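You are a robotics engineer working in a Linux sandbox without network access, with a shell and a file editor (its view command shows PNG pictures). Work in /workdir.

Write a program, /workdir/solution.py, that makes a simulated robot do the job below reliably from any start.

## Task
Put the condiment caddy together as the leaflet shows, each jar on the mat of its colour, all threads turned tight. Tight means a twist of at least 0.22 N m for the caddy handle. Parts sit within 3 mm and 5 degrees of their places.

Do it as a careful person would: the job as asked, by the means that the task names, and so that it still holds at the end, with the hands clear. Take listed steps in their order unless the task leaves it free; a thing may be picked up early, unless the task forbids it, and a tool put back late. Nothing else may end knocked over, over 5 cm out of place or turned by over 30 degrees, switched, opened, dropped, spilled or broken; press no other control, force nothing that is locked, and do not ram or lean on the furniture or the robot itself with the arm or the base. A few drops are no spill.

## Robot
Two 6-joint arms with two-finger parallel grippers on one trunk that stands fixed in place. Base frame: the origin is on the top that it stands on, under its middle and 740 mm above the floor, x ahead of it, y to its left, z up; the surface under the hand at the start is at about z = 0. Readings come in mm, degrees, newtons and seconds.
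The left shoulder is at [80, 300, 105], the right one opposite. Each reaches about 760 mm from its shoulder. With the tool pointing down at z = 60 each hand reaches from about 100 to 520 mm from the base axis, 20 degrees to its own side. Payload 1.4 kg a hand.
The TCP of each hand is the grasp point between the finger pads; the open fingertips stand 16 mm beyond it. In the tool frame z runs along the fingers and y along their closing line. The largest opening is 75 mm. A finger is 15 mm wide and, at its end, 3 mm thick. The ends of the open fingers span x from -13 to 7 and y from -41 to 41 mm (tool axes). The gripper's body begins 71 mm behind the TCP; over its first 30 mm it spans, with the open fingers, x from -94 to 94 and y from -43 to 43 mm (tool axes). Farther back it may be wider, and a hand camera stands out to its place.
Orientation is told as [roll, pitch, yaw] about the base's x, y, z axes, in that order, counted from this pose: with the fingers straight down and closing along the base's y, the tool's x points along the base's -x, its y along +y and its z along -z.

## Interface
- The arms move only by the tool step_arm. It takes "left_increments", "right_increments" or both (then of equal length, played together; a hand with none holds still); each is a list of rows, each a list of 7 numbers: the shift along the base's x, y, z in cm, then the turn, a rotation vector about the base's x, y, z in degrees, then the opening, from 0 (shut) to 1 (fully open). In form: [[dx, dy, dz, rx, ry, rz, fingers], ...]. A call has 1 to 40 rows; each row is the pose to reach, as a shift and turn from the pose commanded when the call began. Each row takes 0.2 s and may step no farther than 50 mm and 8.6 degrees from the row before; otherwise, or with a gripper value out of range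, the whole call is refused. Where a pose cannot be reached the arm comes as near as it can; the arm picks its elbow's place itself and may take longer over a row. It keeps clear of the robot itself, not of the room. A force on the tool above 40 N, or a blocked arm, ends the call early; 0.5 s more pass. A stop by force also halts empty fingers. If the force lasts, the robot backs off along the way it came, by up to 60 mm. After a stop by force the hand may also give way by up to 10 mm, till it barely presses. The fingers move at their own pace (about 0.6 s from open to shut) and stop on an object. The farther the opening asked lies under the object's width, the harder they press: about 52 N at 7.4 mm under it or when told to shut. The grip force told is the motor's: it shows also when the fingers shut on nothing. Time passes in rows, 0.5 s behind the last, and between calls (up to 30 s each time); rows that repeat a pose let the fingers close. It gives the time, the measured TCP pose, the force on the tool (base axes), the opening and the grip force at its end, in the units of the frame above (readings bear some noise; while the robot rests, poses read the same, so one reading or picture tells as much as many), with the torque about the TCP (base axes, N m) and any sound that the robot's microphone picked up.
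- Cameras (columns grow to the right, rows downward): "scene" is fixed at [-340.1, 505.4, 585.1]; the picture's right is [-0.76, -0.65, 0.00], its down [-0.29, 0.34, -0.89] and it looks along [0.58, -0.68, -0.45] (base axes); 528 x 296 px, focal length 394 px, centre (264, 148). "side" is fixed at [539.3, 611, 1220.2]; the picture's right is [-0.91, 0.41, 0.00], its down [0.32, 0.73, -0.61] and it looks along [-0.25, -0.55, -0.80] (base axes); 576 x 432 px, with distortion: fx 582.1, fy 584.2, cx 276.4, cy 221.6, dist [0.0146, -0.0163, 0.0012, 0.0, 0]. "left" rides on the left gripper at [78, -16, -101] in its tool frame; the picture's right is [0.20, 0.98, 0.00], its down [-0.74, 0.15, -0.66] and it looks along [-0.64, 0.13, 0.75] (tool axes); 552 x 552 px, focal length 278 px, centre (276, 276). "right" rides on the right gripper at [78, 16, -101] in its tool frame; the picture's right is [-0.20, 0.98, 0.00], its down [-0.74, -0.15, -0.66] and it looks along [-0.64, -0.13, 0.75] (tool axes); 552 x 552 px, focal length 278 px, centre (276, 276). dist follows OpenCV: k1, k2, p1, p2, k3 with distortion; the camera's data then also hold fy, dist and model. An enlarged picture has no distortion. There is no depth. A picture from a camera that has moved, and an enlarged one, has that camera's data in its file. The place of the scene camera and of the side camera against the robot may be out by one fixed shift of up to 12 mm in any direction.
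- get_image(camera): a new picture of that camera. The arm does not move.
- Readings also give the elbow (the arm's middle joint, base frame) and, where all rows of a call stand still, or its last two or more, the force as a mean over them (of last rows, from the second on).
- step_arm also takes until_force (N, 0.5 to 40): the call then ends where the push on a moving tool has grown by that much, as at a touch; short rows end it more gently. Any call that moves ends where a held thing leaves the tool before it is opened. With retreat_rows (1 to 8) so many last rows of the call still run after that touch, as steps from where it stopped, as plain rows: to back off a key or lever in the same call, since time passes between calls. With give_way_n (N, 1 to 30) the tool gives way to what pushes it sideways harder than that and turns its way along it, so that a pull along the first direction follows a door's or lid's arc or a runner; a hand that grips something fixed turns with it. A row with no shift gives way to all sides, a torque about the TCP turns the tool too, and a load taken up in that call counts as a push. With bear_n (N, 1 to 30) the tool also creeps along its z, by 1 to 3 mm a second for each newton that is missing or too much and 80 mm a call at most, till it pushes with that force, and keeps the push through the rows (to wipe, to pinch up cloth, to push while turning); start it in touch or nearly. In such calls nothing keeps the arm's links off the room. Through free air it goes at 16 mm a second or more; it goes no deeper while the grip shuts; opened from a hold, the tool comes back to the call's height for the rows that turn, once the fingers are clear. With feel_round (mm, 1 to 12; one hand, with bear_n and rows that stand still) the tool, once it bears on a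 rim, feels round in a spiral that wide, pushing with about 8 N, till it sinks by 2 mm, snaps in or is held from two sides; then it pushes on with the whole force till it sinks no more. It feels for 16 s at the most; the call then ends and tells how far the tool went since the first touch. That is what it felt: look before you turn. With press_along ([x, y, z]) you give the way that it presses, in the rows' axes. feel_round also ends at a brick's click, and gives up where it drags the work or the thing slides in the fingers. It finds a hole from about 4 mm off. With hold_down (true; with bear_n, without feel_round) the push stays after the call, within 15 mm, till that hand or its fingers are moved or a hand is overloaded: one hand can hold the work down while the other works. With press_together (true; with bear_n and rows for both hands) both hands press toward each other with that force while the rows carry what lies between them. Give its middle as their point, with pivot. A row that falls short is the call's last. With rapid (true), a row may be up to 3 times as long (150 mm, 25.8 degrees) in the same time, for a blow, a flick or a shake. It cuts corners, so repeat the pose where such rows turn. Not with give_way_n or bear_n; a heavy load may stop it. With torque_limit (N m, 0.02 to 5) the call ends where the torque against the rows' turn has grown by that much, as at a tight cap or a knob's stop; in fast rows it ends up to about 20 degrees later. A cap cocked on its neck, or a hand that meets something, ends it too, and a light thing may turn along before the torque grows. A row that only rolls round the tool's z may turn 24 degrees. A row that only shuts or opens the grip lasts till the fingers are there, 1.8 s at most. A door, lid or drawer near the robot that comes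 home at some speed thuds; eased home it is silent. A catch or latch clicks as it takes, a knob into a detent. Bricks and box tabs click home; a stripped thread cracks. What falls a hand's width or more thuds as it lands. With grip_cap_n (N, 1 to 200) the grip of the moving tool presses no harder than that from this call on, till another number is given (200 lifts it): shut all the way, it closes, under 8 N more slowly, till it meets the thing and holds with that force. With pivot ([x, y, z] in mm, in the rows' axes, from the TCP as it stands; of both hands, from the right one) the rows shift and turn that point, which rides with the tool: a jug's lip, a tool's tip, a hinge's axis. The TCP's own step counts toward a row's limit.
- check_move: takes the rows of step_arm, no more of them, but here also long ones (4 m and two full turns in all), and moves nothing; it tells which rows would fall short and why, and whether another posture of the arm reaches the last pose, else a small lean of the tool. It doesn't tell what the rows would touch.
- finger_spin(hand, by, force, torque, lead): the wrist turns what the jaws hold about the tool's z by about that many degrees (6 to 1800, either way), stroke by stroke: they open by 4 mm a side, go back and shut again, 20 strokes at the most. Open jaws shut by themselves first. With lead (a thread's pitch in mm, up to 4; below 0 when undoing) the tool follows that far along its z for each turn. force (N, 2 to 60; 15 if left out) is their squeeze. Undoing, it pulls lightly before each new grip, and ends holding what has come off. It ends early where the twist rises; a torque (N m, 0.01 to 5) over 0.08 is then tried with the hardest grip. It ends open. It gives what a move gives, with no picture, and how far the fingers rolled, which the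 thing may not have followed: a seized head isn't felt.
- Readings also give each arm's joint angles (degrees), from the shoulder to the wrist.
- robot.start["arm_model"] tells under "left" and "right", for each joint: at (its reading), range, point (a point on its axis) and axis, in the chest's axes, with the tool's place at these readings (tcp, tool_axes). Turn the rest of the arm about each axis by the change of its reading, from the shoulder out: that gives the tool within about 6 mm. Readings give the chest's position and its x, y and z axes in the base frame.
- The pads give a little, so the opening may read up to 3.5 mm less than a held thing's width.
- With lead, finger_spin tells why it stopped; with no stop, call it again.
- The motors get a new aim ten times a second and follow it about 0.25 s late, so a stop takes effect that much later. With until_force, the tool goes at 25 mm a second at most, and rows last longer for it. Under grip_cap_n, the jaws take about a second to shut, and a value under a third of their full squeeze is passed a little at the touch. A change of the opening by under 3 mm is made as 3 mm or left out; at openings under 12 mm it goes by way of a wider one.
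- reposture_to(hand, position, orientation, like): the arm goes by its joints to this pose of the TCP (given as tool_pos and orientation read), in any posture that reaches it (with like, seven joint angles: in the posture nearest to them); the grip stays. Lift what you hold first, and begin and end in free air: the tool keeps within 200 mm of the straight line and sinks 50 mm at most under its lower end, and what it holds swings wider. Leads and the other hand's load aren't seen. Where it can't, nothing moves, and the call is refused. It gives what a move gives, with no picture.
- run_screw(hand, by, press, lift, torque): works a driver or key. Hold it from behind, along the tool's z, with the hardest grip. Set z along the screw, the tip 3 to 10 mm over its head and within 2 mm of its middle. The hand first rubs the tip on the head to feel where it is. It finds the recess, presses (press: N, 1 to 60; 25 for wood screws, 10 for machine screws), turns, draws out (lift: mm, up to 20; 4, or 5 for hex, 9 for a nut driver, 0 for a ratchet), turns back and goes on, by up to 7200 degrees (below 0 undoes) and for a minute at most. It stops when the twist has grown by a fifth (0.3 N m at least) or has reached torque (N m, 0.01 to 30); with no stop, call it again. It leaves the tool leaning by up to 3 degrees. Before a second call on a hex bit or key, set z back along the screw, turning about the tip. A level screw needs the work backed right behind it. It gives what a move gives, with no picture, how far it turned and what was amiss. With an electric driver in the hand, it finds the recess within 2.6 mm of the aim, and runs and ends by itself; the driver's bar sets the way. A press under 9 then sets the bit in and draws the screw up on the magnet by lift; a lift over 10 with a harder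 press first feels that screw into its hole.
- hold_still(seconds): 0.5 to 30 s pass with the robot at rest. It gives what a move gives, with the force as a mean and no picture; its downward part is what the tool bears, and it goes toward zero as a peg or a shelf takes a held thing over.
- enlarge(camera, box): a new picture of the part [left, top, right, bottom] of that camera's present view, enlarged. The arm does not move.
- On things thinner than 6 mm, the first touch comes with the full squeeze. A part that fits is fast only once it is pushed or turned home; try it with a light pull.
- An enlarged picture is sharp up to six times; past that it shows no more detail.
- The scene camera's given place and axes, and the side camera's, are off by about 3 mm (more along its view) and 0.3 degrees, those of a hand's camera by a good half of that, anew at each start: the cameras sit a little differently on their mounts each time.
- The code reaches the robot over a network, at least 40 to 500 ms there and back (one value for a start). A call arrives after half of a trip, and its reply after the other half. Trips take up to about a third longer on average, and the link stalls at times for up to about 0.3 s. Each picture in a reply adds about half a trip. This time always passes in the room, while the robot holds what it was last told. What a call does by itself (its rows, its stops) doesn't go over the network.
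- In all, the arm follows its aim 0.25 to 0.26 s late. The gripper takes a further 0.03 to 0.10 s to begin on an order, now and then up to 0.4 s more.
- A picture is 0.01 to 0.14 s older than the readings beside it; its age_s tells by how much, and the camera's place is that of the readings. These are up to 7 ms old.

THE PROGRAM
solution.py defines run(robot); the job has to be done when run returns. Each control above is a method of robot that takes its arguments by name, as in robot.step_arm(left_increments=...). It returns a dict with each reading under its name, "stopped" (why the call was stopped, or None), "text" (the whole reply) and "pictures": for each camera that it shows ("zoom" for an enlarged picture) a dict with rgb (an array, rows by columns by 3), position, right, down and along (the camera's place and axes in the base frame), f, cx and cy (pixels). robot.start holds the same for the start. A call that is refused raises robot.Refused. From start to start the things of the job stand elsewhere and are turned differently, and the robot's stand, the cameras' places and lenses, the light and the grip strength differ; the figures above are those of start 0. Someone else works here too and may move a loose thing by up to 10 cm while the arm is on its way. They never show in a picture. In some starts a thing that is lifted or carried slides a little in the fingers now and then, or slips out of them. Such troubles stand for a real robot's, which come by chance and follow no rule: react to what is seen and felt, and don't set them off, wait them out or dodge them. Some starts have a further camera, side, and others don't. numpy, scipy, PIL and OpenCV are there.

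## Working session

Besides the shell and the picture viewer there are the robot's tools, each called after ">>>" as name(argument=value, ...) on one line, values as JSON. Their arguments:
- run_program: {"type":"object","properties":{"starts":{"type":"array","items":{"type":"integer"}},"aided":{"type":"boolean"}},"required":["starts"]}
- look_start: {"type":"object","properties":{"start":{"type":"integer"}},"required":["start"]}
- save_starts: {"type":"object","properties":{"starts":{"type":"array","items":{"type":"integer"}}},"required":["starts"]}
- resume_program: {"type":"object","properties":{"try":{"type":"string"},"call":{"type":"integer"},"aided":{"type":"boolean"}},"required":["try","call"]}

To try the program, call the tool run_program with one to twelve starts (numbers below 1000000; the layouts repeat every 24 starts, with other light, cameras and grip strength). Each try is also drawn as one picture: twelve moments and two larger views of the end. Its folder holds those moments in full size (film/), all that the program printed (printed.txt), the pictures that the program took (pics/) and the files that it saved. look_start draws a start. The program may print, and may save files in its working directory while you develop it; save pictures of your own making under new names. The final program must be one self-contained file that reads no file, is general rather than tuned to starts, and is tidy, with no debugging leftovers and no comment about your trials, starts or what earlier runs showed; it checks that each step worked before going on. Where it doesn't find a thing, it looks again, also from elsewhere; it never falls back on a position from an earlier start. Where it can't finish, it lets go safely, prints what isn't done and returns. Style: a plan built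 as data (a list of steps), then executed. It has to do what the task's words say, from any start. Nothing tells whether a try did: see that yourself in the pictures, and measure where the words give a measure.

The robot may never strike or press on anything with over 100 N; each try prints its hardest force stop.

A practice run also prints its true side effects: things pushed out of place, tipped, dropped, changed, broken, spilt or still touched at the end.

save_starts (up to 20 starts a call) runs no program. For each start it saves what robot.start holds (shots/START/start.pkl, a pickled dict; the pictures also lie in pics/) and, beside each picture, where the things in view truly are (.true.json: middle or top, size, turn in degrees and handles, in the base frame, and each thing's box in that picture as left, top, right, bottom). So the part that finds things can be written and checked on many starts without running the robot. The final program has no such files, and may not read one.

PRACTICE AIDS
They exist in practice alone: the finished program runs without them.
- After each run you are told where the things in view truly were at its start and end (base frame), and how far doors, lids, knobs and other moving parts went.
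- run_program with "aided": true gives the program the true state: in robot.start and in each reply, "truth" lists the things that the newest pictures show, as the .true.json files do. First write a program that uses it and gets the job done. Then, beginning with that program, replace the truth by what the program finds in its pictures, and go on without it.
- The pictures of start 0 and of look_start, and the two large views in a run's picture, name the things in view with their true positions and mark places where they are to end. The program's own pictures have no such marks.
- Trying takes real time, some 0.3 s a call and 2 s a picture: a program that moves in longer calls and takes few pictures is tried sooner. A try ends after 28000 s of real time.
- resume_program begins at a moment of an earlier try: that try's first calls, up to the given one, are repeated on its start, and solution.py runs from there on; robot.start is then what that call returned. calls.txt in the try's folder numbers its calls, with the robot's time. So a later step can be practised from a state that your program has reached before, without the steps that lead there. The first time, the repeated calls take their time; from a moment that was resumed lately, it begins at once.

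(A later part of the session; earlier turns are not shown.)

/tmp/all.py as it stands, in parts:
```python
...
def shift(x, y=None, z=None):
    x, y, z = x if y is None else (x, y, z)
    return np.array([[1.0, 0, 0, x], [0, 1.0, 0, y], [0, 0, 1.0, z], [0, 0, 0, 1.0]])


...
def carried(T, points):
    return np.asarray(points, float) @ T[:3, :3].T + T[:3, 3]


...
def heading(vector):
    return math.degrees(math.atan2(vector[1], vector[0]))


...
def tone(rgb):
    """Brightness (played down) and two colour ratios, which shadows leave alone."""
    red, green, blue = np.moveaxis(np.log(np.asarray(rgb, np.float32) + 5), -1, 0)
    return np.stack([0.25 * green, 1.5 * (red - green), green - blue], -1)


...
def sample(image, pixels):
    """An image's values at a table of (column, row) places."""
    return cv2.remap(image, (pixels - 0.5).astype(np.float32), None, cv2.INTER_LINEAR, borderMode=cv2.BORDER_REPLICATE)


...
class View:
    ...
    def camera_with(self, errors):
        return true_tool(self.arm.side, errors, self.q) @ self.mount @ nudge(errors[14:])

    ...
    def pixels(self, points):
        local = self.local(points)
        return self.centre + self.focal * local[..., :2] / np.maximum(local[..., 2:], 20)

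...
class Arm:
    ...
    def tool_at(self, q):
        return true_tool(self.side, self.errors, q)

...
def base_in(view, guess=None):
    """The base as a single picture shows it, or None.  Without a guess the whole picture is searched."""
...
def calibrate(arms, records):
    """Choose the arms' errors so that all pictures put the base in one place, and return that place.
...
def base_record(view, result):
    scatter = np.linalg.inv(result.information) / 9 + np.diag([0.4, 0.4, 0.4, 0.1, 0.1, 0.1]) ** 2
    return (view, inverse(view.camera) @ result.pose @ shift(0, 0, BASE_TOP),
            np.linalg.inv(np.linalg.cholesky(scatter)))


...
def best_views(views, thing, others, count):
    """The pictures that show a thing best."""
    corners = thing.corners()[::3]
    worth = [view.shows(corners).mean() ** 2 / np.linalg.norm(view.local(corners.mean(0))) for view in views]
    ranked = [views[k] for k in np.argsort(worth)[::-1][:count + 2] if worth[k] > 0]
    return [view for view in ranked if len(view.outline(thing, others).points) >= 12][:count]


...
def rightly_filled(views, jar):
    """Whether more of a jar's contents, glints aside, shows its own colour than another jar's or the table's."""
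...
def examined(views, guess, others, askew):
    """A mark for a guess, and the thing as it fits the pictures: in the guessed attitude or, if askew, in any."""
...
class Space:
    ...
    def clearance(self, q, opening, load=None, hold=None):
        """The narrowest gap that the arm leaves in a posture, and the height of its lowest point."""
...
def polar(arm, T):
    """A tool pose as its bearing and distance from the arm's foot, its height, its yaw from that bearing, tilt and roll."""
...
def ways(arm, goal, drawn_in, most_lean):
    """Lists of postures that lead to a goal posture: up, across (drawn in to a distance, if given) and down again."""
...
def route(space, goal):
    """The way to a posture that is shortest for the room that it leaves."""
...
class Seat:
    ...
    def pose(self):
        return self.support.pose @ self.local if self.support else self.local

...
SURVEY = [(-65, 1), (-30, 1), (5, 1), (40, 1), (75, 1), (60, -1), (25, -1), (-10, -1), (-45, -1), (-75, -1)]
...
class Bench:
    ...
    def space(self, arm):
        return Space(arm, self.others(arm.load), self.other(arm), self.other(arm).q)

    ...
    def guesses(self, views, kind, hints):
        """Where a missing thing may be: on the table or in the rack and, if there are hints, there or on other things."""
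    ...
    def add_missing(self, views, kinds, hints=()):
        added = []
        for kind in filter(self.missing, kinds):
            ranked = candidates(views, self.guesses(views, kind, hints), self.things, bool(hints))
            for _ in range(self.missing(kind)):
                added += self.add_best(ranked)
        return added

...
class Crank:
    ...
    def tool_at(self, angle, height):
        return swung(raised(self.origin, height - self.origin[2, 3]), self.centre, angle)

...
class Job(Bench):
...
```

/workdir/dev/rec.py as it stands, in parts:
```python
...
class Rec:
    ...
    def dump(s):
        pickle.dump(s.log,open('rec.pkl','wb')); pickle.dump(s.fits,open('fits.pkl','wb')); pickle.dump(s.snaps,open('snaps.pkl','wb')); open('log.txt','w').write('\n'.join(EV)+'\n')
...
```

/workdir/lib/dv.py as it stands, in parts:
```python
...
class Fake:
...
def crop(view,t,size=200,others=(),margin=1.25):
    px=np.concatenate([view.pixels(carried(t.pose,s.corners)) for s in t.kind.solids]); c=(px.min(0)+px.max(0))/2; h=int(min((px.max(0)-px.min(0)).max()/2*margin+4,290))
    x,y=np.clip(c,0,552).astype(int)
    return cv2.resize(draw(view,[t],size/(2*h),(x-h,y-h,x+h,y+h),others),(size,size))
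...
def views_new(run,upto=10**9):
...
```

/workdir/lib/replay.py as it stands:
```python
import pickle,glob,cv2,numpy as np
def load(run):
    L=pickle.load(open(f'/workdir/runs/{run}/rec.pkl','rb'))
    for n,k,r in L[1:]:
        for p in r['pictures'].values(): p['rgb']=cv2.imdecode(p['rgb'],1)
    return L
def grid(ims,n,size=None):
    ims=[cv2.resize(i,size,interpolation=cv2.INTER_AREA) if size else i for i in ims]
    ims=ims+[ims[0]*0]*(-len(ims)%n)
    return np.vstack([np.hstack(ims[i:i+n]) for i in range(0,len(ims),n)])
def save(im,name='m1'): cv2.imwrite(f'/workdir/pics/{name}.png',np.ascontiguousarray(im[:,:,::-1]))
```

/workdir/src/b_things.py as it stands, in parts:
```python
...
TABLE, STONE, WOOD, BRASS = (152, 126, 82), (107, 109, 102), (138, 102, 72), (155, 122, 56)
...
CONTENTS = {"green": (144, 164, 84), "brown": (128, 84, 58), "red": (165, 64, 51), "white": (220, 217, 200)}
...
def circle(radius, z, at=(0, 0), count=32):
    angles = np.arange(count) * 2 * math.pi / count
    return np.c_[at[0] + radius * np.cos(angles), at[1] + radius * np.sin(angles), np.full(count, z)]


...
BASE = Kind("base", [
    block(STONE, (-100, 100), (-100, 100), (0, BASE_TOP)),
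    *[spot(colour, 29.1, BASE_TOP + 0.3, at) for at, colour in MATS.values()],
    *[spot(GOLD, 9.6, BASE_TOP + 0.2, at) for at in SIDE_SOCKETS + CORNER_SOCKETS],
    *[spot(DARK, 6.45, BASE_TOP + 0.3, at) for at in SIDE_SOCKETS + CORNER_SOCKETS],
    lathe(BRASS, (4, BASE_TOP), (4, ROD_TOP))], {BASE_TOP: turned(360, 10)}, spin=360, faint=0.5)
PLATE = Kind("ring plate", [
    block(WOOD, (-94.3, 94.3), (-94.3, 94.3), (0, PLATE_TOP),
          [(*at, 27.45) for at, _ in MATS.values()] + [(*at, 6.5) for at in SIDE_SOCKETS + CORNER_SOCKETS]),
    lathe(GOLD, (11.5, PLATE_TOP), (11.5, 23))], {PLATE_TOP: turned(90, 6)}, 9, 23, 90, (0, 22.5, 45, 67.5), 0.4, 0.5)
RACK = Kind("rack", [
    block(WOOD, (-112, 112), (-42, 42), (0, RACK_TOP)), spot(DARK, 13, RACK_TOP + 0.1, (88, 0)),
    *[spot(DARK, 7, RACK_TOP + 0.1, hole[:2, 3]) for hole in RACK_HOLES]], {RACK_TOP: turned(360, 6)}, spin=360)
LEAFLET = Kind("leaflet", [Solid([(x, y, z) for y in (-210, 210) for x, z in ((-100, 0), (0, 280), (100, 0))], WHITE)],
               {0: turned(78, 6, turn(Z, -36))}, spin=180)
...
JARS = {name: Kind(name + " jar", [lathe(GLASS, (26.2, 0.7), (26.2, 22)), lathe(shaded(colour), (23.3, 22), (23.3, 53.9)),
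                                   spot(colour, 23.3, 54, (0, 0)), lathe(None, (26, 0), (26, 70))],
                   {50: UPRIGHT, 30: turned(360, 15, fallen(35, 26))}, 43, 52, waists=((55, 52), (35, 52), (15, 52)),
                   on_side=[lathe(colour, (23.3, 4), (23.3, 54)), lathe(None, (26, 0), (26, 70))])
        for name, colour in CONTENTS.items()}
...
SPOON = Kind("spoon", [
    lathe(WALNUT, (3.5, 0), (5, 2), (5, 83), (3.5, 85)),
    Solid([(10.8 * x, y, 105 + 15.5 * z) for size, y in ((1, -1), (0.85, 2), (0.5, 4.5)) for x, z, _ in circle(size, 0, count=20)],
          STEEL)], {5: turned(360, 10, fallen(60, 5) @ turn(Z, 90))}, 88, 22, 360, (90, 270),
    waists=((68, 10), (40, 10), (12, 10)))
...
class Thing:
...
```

```bash
cd /workdir; cat o.sh lib/dv.py lib/stock.py; ls runs/033_start151 runs/033_start151/pics | head -70
```

```text
#!/bin/bash
# offline script runner
cd /workdir; PYTHONPATH=$PYTHONPATH:/workdir/lib timeout ${T:-550} python3 "$@"
import sys,pickle,json,time; sys.path.insert(0,'/workdir/lib')
import glob
from replay import *
import types
S=types.ModuleType('S'); sys.modules['S']=S
exec(compile(''.join(open(f).read() for f in sorted(glob.glob('/workdir/src/*.py'))),'/tmp/all.py','exec'),S.__dict__)
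open('/tmp/all.py','w').write(''.join(open(f).read() for f in sorted(glob.glob('/workdir/src/*.py'))))
globals().update({k:v for k,v in S.__dict__.items() if not k.startswith('__')})
np.set_printoptions(precision=1,suppress=True,linewidth=170)
def pad(e): return np.insert(e,12,[0,0]) if len(e)==18 else e
class Fake:
    def __init__(s,start): s.start=start
def views_of(run):
    L=load(run); r=Fake(L[0][2]); arms={n:Arm(r,n) for n in SIDES}; V=[]
    for n,k,rep in L[1:]:
        if 'left_tool_pos' in rep:
            for a in arms.values(): a.read(rep)
        for c,p in rep['pictures'].items():
            if c in arms: V.append(View(arms[c],p))
    return arms,V,L
def draw(view,items,scale=1,box=None,others=(),mask=False):
    im=np.clip(view.rgb,0,255).astype(np.uint8)
    if mask: im=(im*(0.75+0.25*view.clear[...,None])).astype(np.uint8); im[...,2]=np.where(view.clear<1,np.minimum(im[...,2].astype(int)+40,255),im[...,2])
    x0,y0,x1,y1=box or (0,0,552,552)
    im=cv2.resize(np.pad(im,((300,300),(300,300),(0,0)))[y0+300:y1+300,x0+300:x1+300],None,fx=scale,fy=scale,interpolation=cv2.INTER_CUBIC)
    for t in items:
        o=view.outline(t,[x for x in list(items)+list(others) if x is not t])
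        for p in (view.pixels(carried(t.pose,o.points))-(x0,y0))*scale: cv2.circle(im,(int(p[0]),int(p[1])),1 if scale>2 else 0,(255,0,255) if scale>1 else (0,0,255),-1)
    return im
def crop(view,t,size=200,others=(),margin=1.25):
    px=np.concatenate([view.pixels(carried(t.pose,s.corners)) for s in t.kind.solids]); c=(px.min(0)+px.max(0))/2; h=int(min((px.max(0)-px.min(0)).max()/2*margin+4,290))
    x,y=np.clip(c,0,552).astype(int)
    return cv2.resize(draw(view,[t],size/(2*h),(x-h,y-h,x+h,y+h),others),(size,size))
def truth_of(st):
    out=[]
    for c in ('side','scene','left','right'):
        try: th=json.load(open(f'/workdir/shots/{st}/pics/000_{c}.true.json'))['things']
        except Exception: continue
        for t in th:
            if not any(t['centre']==o['centre'] for o in out): out.append(t)
    return out
def near_truth(tr,t):
    c=carried(t.pose,np.concatenate([s.corners for s in t.kind.solids])); c=(c.min(0)+c.max(0))/2
    o=min(tr,key=lambda o:np.hypot(*(c[:2]-o['centre'][:2]))); d=c[:2]-o['centre'][:2]
    return f"{o['name'][:14]} {d}" if np.hypot(*d)<25 else f'? {c[:2]}'
def calibrated(run):
    arms,V,L=views_of(run); arms=list(arms.values())
    import os
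    f=f'/tmp/cal_{run}.pkl'
    if not os.path.exists(f):
        recs=[base_record(v,r) for v in V for r in [base_in(v)] if r]
        B=calibrate(arms,recs); pickle.dump((B,[a.errors for a in arms]),open(f,'wb'))
    B,E=pickle.load(open(f,'rb'))
    for a,e in zip(arms,E): a.errors=e
    for v in V: v.camera=v.camera_with(v.arm.errors)
    return arms,V,Thing(BASE,B)
KINDS={k.name:k for k in [BASE,PLATE,RACK,HANDLE,LID,PILLAR,SPOON,LEAFLET,*JARS.values()]}
_cache={}
def fit_view(run,i):
    if run not in _cache: _cache[run]=(pickle.load(open(f'/workdir/runs/{run}/rec.pkl','rb')),pickle.load(open(f'/workdir/runs/{run}/fits.pkl','rb')))
    L,F=_cache[run]; f=F[i]; n=f['n']; p=dict(L[n][2]['pictures'][f['arm']]); p['rgb']=cv2.imdecode(p['rgb'],1)[:,:,::-1]
    while 'left_tool_pos' not in L[n][2]: n-=1
    a=Arm(Fake(L[n][2]),f['arm']); v=View(a,p); v.camera=f['camera']; v.tool=f['tool']
    return v,Thing(KINDS[f['kind']],f['pose']),[Thing(KINDS[k],p) for k,p in f['others']],f
def show_fits(run,ids,size=330,cols=5,margin=1.3):
    ims=[]
    for i in ids:
        v,t,o,f=fit_view(run,i); im=crop(v,t,size,o,margin); cv2.putText(im,f"{i} q{f['q']:.2f}",(3,14),0,.5,(0,255,255)); ims.append(im)
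    save(grid(ims,cols))

def views_new(run,upto=10**9):
    L=pickle.load(open(f'/workdir/runs/{run}/rec.pkl','rb')); r=Fake(L[min(L)][2]); arms={n:Arm(r,n) for n in SIDES}; V=[]
    sn=pickle.load(open(f'/workdir/runs/{run}/snaps.pkl','rb'))
    if sn:
        for a,s in zip(arms.values(),pickle.loads(sn[min(sn)])['arms']): a.errors=pad(s['errors'])
    for n in sorted(L)[1:]:
        if n>upto: break
        rep=L[n][2]
        if 'left_tool_pos' in rep:
            for a in arms.values(): a.read(rep)
        for c,p in rep['pictures'].items():
            if c in arms: v=View(arms[c],{**p,'rgb':cv2.imdecode(p['rgb'],1)[:,:,::-1]}); v.n=n; v.tool=arms[c].tool; V.append(v)
    return arms,V,L
def snap_things(run,n=None):
    sn=pickle.load(open(f'/workdir/runs/{run}/snaps.pkl','rb')); d=pickle.loads(sn[n or min(sn)])
    return [Thing(KINDS[k],p) for k,p in d['things']]
def rectified(view,pose,ur=(-20,20),vr=(0,130),s=6,facing=True,step=5):
    """the plane through a thing's axis"""
    up=pose[:3,2]; u=pose[:3,0]
    if facing: u=unit(np.cross(pose[:3,3]-view.camera[:3,3],up))
    us,vs=np.meshgrid(np.arange(ur[0],ur[1],1/s),np.arange(vr[1],vr[0],-1/s))
    im=np.clip(cv2.remap(view.rgb,(view.pixels(pose[:3,3]+us[...,None]*u+vs[...,None]*up)-0.5).astype(np.float32),None,cv2.INTER_CUBIC),0,255).astype(np.uint8); g=im.copy()
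    for a in range(int(np.ceil(ur[0]/step))*step,ur[1],step):
        x=int(round((a-ur[0])*s)); cv2.line(g,(x,0),(x,9999),(0,0,255),1)
    for a in range(int(np.ceil(vr[0]/step))*step,vr[1],step):
        y=int(round((vr[1]-a)*s)); cv2.line(g,(0,y),(9999,y),(0,0,255),1)
        if a%(2*step)==0: cv2.putText(im,str(a),(0,y-2),0,0.4,(255,0,0),1)
    return cv2.addWeighted(im,0.8,g,0.2,0)
def pics(run,ns):
    L=pickle.load(open(f'/workdir/runs/{run}/rec.pkl','rb'))
    return [cv2.imdecode(p['rgb'],1)[:,:,::-1] for n in ns for p in L[n][2]['pictures'].values()]
from dv import *
def get(run):
    sn=pickle.load(open(f'/workdir/runs/{run}/snaps.pkl','rb')); arms,V,L=views_new(run,min(sn)); return (V[:32] if run[:3]!='029' else V[:20]+[v for v in V[20:] if base_in(v,snap_things(run)[0].pose)][:12]),snap_things(run)
RUNS=[r.split('/')[-1] for r in sorted(glob.glob('/workdir/runs/03[012]_*'))]
st=pickle.load(open('/workdir/shots/0/start.pkl','rb'))
for run in RUNS[int(sys.argv[1])::2]:
    V,T=get(run); j=Job(Fake(st)); j.things=[T[0]]; j.caddy=[T[0]]; t0=time.time(); out=[]
    j.things=[t for t in T if t.kind not in JARS.values() and t.kind is not PILLAR]
    for kind in JARS.values():
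        R=candidates(V,j.guesses(V,kind,()),j.things); line=[]; R0=list(R)
        for _ in range(STOCK[kind]):
            for m,t,_ in j.add_best(R):
                ok=any(o.kind is kind and np.linalg.norm(o.middle()-t.middle())<(40 if kind is LEAFLET else 8) for o in T)
                line.append('%02d%s'%(m*100,'' if ok else '?')); R0=[p for p in R0 if np.linalg.norm(p[1].middle()-t.middle())>5]
        out.append(kind.name[:3]+' '+' '.join(line)+(' MISSING' if j.missing(kind) else '')+('(%02d)'%(R0[0][0]*100) if R0 else ''))
    print(run,'%.0fs'%(time.time()-t0),'|'.join(out),flush=True)
runs/033_start151:
calls.txt
film
film.png
fits.pkl
log.txt
pics
printed.txt
rec.pkl
snaps.pkl
solution.py

runs/033_start151/pics:
000_left.json
000_left.png
000_right.json
000_right.png
000_scene.json
000_scene.png
000_side.json
000_side.png
009_left.json
009_left.png
011_left.json
011_left.png
014_left.json
014_left.png
016_left.json
016_left.png
019_left.json
019_left.png
022_left.json
022_left.png
024_left.json
024_left.png
027_left.json
027_left.png
029_left.json
029_left.png
032_left.json
032_left.png
037_right.json
037_right.png
039_right.json
039_right.png
042_right.json
042_right.png
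044_right.json
044_right.png
047_right.json
047_right.png
050_right.json
050_right.png
052_right.json
052_right.png
055_right.json
055_right.png
057_right.json
057_right.png
060_right.json
060_right.png
063_right.json
063_right.png
065_right.json
065_right.png
068_right.json
068_right.png
070_right.json
070_right.png
073_right.json
```

```bash
cd /workdir; cat > lib/t151.py <<'E'
from dv import *
run='033_start151'
arms,V,L=views_new(run)
print(sorted(L)[-12:], [ (n,L[n][0]) for n in sorted(L)[-14:]])
A=list(arms.values())
recs=[base_record(v,r) for v in V for r in [base_in(v)] if r]
B=calibrate(A,recs)
for v in V: v.camera=v.camera_with(v.arm.errors)
print(B[:3,3],heading(B[:3,0]))
pickle.dump((B,[a.errors for a in A]),open('/tmp/c151.pkl','wb'))
for n in sorted(L):
    rep=L[n][2]
    if 'left_tool_pos' in rep: print(n,np.round(rep['left_tool_pos']),np.round(rep['left_joint angles']),np.round(rep['right_tool_pos']))
E
./o.sh lib/t151.py; cat runs/033_start151/printed.txt | head -20
```

```text
[59, 60, 61, 62, 63, 64, 65, 66, 67, 68, 69, 70] [(57, 'get_image'), (58, 'step_arm'), (59, 'step_arm'), (60, 'get_image'), (61, 'step_arm'), (62, 'get_image'), (63, 'step_arm'), (64, 'get_image'), (65, 'step_arm'), (66, 'get_image'), (67, 'step_arm'), (68, 'get_image'), (69, 'step_arm'), (70, 'get_image')]
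[ 293.6 -223.1    0. ] -84.66227117440658
0 [397. 297. 109.] [ 0. 25.  0. 78. 78. 90.  0.] [  85. -643.  121.]
1 [399. 297. 228.] [ 0. 14.  0. 64. 85. 90.  0.] [  85. -643.  121.]
2 [ 94. 703. 250.] [-85.  24.   0.  47.  83.  90.  -0.] [  85. -643.  121.]
3 [ 94. 703. 250.] [-85.  24.   0.  47.  83.  90.  -0.] [  88. -643.  240.]
4 [ 94. 703. 250.] [-85.  24.   0.  47.  83.  90.  -0.] [  95. -705.  251.]
5 [102. -49. 272.] [ 65.   4.   0.  76.  84.  65. 100.] [  94. -705.  251.]
7 [295.  37. 275.] [ 30.   5.   0.  75.  85.  65. 100.] [  94. -705.  251.]
9 [409. 221. 274.] [ -5.   6.   0.  74.  84.  65. 100.] [  94. -705.  251.]
11 [391. 432. 272.] [-40.   5.   0.  75.  84.  65. 100.] [  94. -706.  251.]
13 [253. 596. 275.] [-75.   4.   0.  75.  84.  65. 100.] [  94. -706.  251.]
15 [136. 652. 273.] [ -60.    6.    0.   74.   84.  115. -100.] [  94. -706.  251.]
17 [317. 543. 275.] [ -25.    5.    0.   75.   84.  115. -100.] [  94. -706.  251.]
19 [416. 348. 270.] [  10.    5.    0.   75.   83.  115. -100.] [  94. -706.  251.]
21 [376. 140. 275.] [  45.    5.    0.   74.   85.  115. -100.] [  94. -706.  251.]
23 [256.   1. 274.] [  75.    5.    0.   75.   84.  115. -100.] [  94. -706.  251.]
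25 [ 92. 702. 251.] [-85.  25.   0.  45.  85.  90.  -1.] [  94. -706.  251.]
26 [ 91. 702. 250.] [-86.  25.   0.  45.  85.  90.  -1.] [ 98.  48. 269.]
28 [ 91. 702. 250.] [-86.  25.   0.  45.  85.  90.  -1.] [299. -36. 277.]
30 [ 91. 702. 250.] [-86.  25.   0.  45.  85.  90.  -1.] [ 407. -221.  272.]
32 [ 91. 702. 250.] [-86.  25.   0.  45.  85.  90.  -1.] [ 392. -432.  274.]
34 [ 91. 702. 250.] [-86.  25.   0.  45.  85.  90.  -1.] [ 253. -596.  273.]
36 [ 90. 702. 250.] [-86.  25.   0.  45.  85.  90.  -1.] [ 135. -651.  274.]
38 [ 90. 702. 250.] [-86.  25.   0.  45.  85.  90.  -1.] [ 318. -542.  274.]
40 [ 90. 702. 250.] [-86.  25.   0.  45.  85.  90.  -1.] [ 414. -352.  272.]
42 [ 90. 702. 250.] [-86.  25.   0.  45.  85.  90.  -1.] [ 375. -139.  276.]
44 [ 90. 702. 250.] [-86.  25.   0.  45.  85.  90.  -1.] [258.   1. 270.]
46 [ 90. 702. 250.] [-86.  25.   0.  45.  85.  90.  -1.] [ 260. -234.  150.]
48 [ 90. 702. 250.] [-86.  25.   0.  45.  85.  90.  -1.] [ 287. -243.  142.]
50 [ 90. 702. 250.] [-86.  25.   0.  45.  85.  90.  -1.] [ 295. -223.  136.]
52 [ 90. 702. 250.] [-86.  25.   0.  45.  85.  90.  -1.] [ 251. -236.  155.]
54 [ 90. 702. 250.] [-86.  25.   0.  45.  85.  90.  -1.] [ 280. -208.  143.]
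56 [ 90. 702. 250.] [-86.  25.   0.  45.  85.  90.  -1.] [ 295. -220.  136.]
58 [ 90. 702. 250.] [-86.  25.   0.  45.  85.  90.  -1.] [  94. -705.  250.]
59 [ 252. -181.  144.] [68. 38.  0. 52. 58. 91.  3.] [  94. -705.  250.]
61 [ 248. -200.  144.] [68. 40.  0. 49. 62. 98. 62.] [  94. -705.  251.]
63 [ 265. -206.  141.] [ 63.  39.   0.  54.  62.  90. 103.] [  94. -705.  251.]
65 [ 245. -152.  165.] [68. 27.  0. 66. 53. 91.  3.] [  94. -705.  251.]
67 [ 278. -184.  144.] [ 68.  40.   0.  49.  62.  84. -58.] [  94. -705.  251.]
69 [ 269. -204.  142.] [ 73.  40.   0.  52.  63.  92. -98.] [  94. -705.  251.]
[70] ful += self.look_for(self.survey(), hints)
                              ~~~~~~~~~~~^^
  File "solution.py", line 1351, in survey
    self.go(arm, postures[0])
    ~~~~~~~^^^^^^^^^^^^^^^^^^
  File "solution.py", line 1331, in go
    arm.sweep(route(self.space(arm), posture), 30 if arm.load else 45)
              ~~~~~^^^^^^^^^^^^^^^^^^^^^^^^^^
  File "solution.py", line 1141, in route
    raise Trouble(f"the {arm.name} arm finds no clear way")
<run_path>.Trouble: the left arm finds no clear way

[70] END real 575 calls 103 cpu 173 sim 205
```

View /workdir/runs/033_start151/film.png

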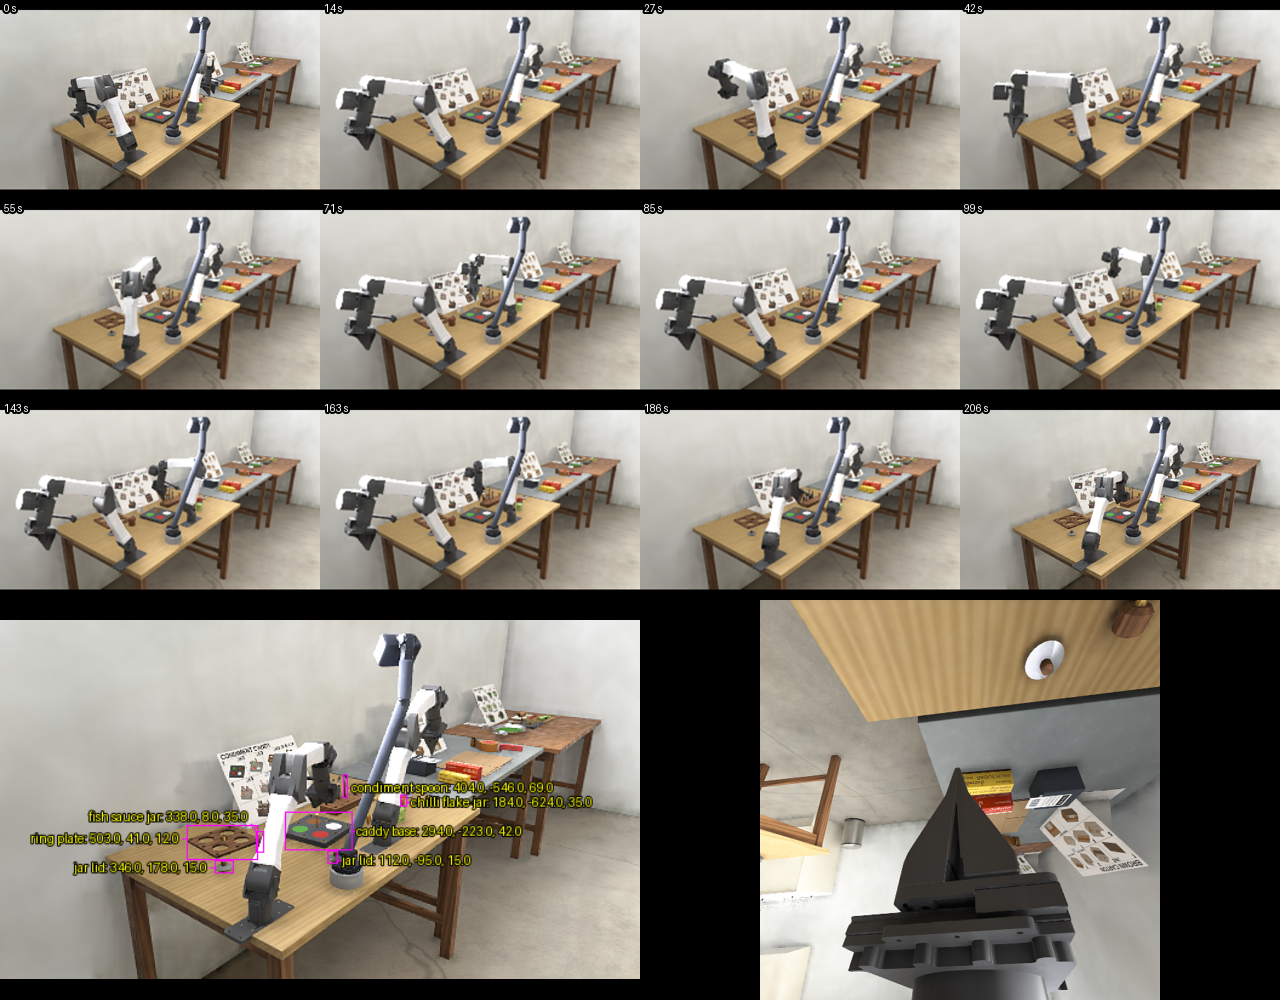

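```bash
cd /workdir; cat > lib/t151b.py <<'E'
from dv import *
run='033_start151'
arms,V,L=views_new(run)
A=list(arms.values())
B,E=pickle.load(open('/tmp/c151.pkl','rb'))
for a,e in zip(A,E): a.errors=e
for v in V: v.camera=v.camera_with(v.arm.errors)
j=Job(Fake(L[0][2])); j.arms=A; j.things=[Thing(BASE,B)]; j.caddy=list(j.things)
j.add_missing(V,[LEAFLET,PLATE,RACK,SPOON])
for g in j.guesses(V,JARS['brown'],()):
    vs=best_views(V,g,j.things,5); print(g.pose[:3,3],len(vs),vs and rightly_filled(vs,g))
g=Thing(JARS['brown'],shift(338,8,0)); vs=best_views(V,g,j.things,5)
print(rightly_filled(vs,g),examined(V,g,j.things,False)[0])
pts=carried(g.pose,np.concatenate([circle(16,z,count=12) for z in (40,52)]))
for v in vs:
    seen=sample(v.tone,v.pixels(pts)[None])[0]; votes=np.linalg.norm(seen[:, None] - tone([*CONTENTS.values(), TABLE]), axis=2).argmin(1); print(v.n,np.bincount(votes,minlength=5),np.median(seen,0)*100)
print(tone([*CONTENTS.values(),TABLE])*100)
save(grid([crop(v,g,250,j.things,1.5) for v in vs],5))
arm=A[0]; arm.opening=0
sp=j.space(arm)
for sh in (0,-12,12):
    P=[np.array([swing + sh, 5, 75, 84, 25 * way, -100.0 * way]) * [arm.side, 1, 1, 1, arm.side, arm.side] for swing, way in SURVEY]
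    print(sh,[np.round(sp.clearance(p,0)[0]) for p in P], sp.clearance(arm.q,0))
    try: print(len(route(sp,P[0])))
    except Trouble as t: print(t)
E
./o.sh lib/t151b.py
```

```text
[ 310. -722.    0.] 5 False
[343.   7.   0.] 5 False
[ 466. -590.    0.] 5 False
[ 229. -758.    0.] 5 False
[ 331. -734.    0.] 5 False
[130. -89.   0.] 5 False
[ 190. -620.    0.] 5 False
False 0.0
24 [ 0  3  0  4 17] [121.4  36.3  10.1]
45 [ 0 11  0  0 13] [119.6  39.   11.4]
8 [ 0  0  0  8 16] [122.6  33.    8.2]
51 [ 0 19  0  0  5] [112.8  61.8  29.2]
29 [ 0  2  0  9 13] [121.5  33.4   8.8]
[[128.2 -18.9  64.1]
 [112.2  60.3  34.6]
 [105.9 135.3  20.9]
 [135.1   2.    8. ]
 [121.9  27.2  40.9]]
0 [np.float64(30.0), np.float64(30.0), np.float64(30.0), np.float64(30.0), np.float64(30.0), np.float64(30.0), np.float64(30.0), np.float64(30.0), np.float64(30.0), np.float64(30.0)] (np.float64(26.82065494719086), np.float64(107.84714864426235))
27
-12 [np.float64(21.0), np.float64(30.0), np.float64(30.0), np.float64(30.0), np.float64(30.0), np.float64(30.0), np.float64(30.0), np.float64(30.0), np.float64(30.0), np.float64(30.0)] (np.float64(26.82065494719086), np.float64(107.84714864426235))
the left arm finds no clear way
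12 [np.float64(30.0), np.float64(30.0), np.float64(30.0), np.float64(30.0), np.float64(30.0), np.float64(30.0), np.float64(30.0), np.float64(30.0), np.float64(30.0), np.float64(30.0)] (np.float64(26.82065494719086), np.float64(107.84714864426235))
26
```

View /workdir/pics/m1.png

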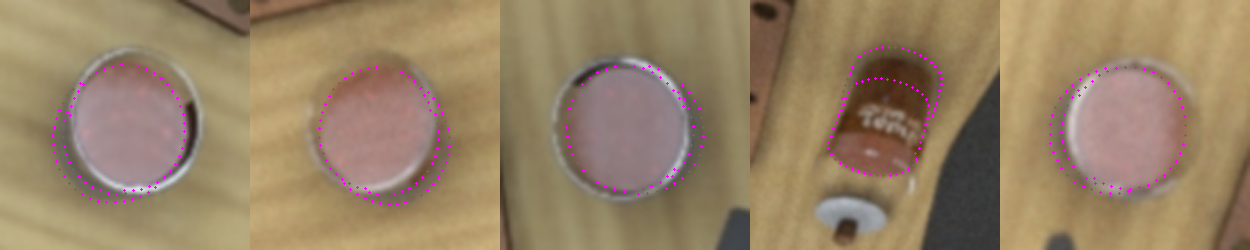

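```bash
cd /workdir; cp -r src bak/src11; grep -h "cand brown jar 32" runs/03[0-3]_*/log.txt | cut -c1-110; grep -c "no clear way" runs/0{29,30,31,32,33}_*/log.txt | grep -v ":0"; grep -h "TROUBLE" runs/0{29,30,31,32}_*/log.txt | sed 's/^\[[0-9]*\] //' | sort | uniq -c | sort -rn
```

```text
[70] cand brown jar 32 v 7 g 1s 0.55[258 -70  36] l0
[70] cand brown jar 32 v 7 g 2s 0.53[123  23  36] l0
[70] cand brown jar 32 v 7 g 4s 0.53[211 397  35] l0
[70] cand brown jar 32 v 7 g 2s 0.47[178 228  35] l0
[70] cand brown jar 32 v 7 g 2s 0.49[114  39  35] l0
[70] cand brown jar 32 v 7 g 2s 0.58[338   7  35] l0
[70] cand brown jar 32 v 7 g 3s 0.54[ 46 119  35] l0
[70] cand brown jar 32 v 7 g 2s 0.59[177 195  35] l0
[70] cand brown jar 32 v 7 g 2s 0.62[113  38  35] l0
[70] cand brown jar 32 v 7 g 1s 0.59[  74 -113   35] l0
[70] cand brown jar 32 v 7 g 2s 0.53[257 -70  36] l0
[70] cand brown jar 32 v 7 g 2s 0.45[177 229  35] l0
[70] cand brown jar 32 v 7 g 2s 0.49[258 -70  36] l0 0.28[258 -78  33] l0
[70] cand brown jar 32 v 7 g 2s 0.55[177 228  35] l0
[70] cand brown jar 32 v 7 g 2s 0.51[237 400  37] l0
[70] cand brown jar 32 v 7 g 1s 0.59[114  38  35] l0
[70] cand brown jar 32 v 7 g 2s 0.68[75 96 35] l0 0.46[225 671  35] l0
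[70] cand brown jar 32 v 7 g 3s 0.48[321 417  35] l0 0.29[ 216 -795   35] l0
[70] cand brown jar 32 v 7 g 2s 0.60[  74 -114   35] l0
[70] cand brown jar 32 v 7 g 1s 0.58[176 195  35] l0
[70] cand brown jar 32 v 7 g 3s 0.45[224 671  35] l0
[70] cand brown jar 32 v 7 g 3s 0.58[123  23  36] l0
[70] cand brown jar 32 v 7 g 3s 0.49[212 398  36] l0
[70] cand brown jar 32 v 7 g 3s 0.51[237 402  36] l0
[70] cand brown jar 32 v 7 g 1s
[70] cand brown jar 32 v 7 g 2s 0.51[ 46 116  36] l0
runs/030_start73/log.txt:1
runs/030_start74/log.txt:1
runs/030_start75/log.txt:2
runs/030_start77/log.txt:1
runs/031_start106/log.txt:1
runs/033_start146/log.txt:1
runs/033_start151/log.txt:3
     65 TROUBLE dropped
     48 TROUBLE the grip on the spoon failed
     27 TROUBLE the rack is not where it should be
     20 TROUBLE no hand can bring a spoon to its place
     11 TROUBLE no red jar is seen
      9 TROUBLE the grip on the red jar failed
      6 TROUBLE spoon 4 has been tried too often
      5 TROUBLE the left arm finds no clear way
      5 TROUBLE no hand can bring a handle to its place
      4 TROUBLE the spoon does not go in
      4 TROUBLE the green jar is not where it should be
      4 TROUBLE spoon 3 has been tried too often
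      3 TROUBLE the ring plate is not where it should be
      3 TROUBLE the red jar is not where it should be
      3 TROUBLE the pillar is not where it should be
      3 TROUBLE the left arm was stopped: stopped in row 6 (left hand): the held thing left the tool; the commanded pose is now the measured one
      3 TROUBLE the brown jar is not where it should be
      3 TROUBLE spoon 2 has been tried too often
      3 TROUBLE spoon 1 has been tried too often
      3 TROUBLE red jar has been tried too often
      2 TROUBLE the spoon is not where it should be
      2 TROUBLE the grip on the green jar failed
      2 TROUBLE the grip on the brown jar failed
      2 TROUBLE no white jar is seen
      2 TROUBLE no brown jar is seen
      1 TROUBLE the white jar is not where it should be
      1 TROUBLE the spoon has slid out of its grip
      1 TROUBLE the right arm was stopped: stopped in row 7 (right hand): the held thing left the tool; the commanded pose is now the measured one
      1 TROUBLE the right arm was stopped: stopped in row 5 (right hand): the held thing left the tool; the commanded pose is now the measured one
      1 TROUBLE the right arm was stopped: stopped in row 4 (right hand): the held thing left the tool; the commanded pose is now the measured one
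      1 TROUBLE the right arm refused a move: row 1 steps farther than a row can; nothing moved
      1 TROUBLE the right arm has been held back
      1 TROUBLE the right arm finds no clear way
      1 TROUBLE the lid is not where it should be
      1 TROUBLE the handle is not where it should be
      1 TROUBLE the grip on the ring plate failed
      1 TROUBLE the grip on the lid failed
      1 TROUBLE the grip on the handle failed
      1 TROUBLE the green jar does not go in
      1 TROUBLE the fingers do not get round the spoon
      1 TROUBLE the base is not where it should be
      1 TROUBLE handle has been tried too often
      1 TROUBLE green jar has been tried too often
      1 TROUBLE brown jar has been tried too often
```

```bash
cd /workdir; cat >> lib/t151b.py <<'E'
P=np.array([-77., 5, 75, 84, 25, -100])
print(polar(arm,arm.tool),polar(arm,arm.tool_at(P)))
for d in (None,330,240,170,120):
    for w in ways(arm,P,d,30):
        print(d,len(w),min(sp.clearance(q,0)[0] for q in w),np.abs(np.diff([arm.q]+w,axis=0)).max())
w=list(np.linspace(arm.q,P,25)[1:]); print(np.array([sp.clearance(q,0) for q in w]).T)
E
./o.sh lib/t151b.py | tail -22
```

```text
330 30 -14.20738086576894 11.331661255419377
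330 32 -10.815037314456163 11.290144375363013
330 34 -10.815037314456163 11.290144375363013
330 36 -10.815037314456163 11.290144375363013
240 30 -21.837403807397948 11.791158659856876
240 31 -21.837403807397948 11.791158659856876
240 33 -11.835501324748222 11.747669866262171
240 35 -9.508336333560862 11.750642638438919
240 37 -9.508336333560862 11.750642638438919
170 33 -11.018246663387632 12.16400479852706
170 34 -11.018246663387632 12.16400479852706
170 36 1.4129081966530421 12.118873978735621
170 38 1.9202360749367031 12.12190374817915
170 40 1.9202360749367031 12.12190374817915
120 35 2.2169870003488796 12.439062062744995
120 36 2.2169870003488796 12.439062062744995
120 38 2.245268255098864 12.392696164980947
120 40 2.245268255098864 12.392696164980947
120 42 2.245268255098864 12.392696164980947
120 46 3.1623143223888306 12.379170085642798
[[ 30.   30.   30.   30.   30.   30.   30.   30.   30.   30.   30.   30.   30.   30.   30.   25.1  12.3   5.5   3.6   1.6   1.5   5.4  11.7  20.7]
 [111.3 114.2 117.  120.1 123.5 127.2 131.5 136.2 141.5 146.9 152.9 159.4 166.4 173.8 181.6 189.7 197.8 205.3 212.7 220.  227.  233.8 240.1 246. ]]
```

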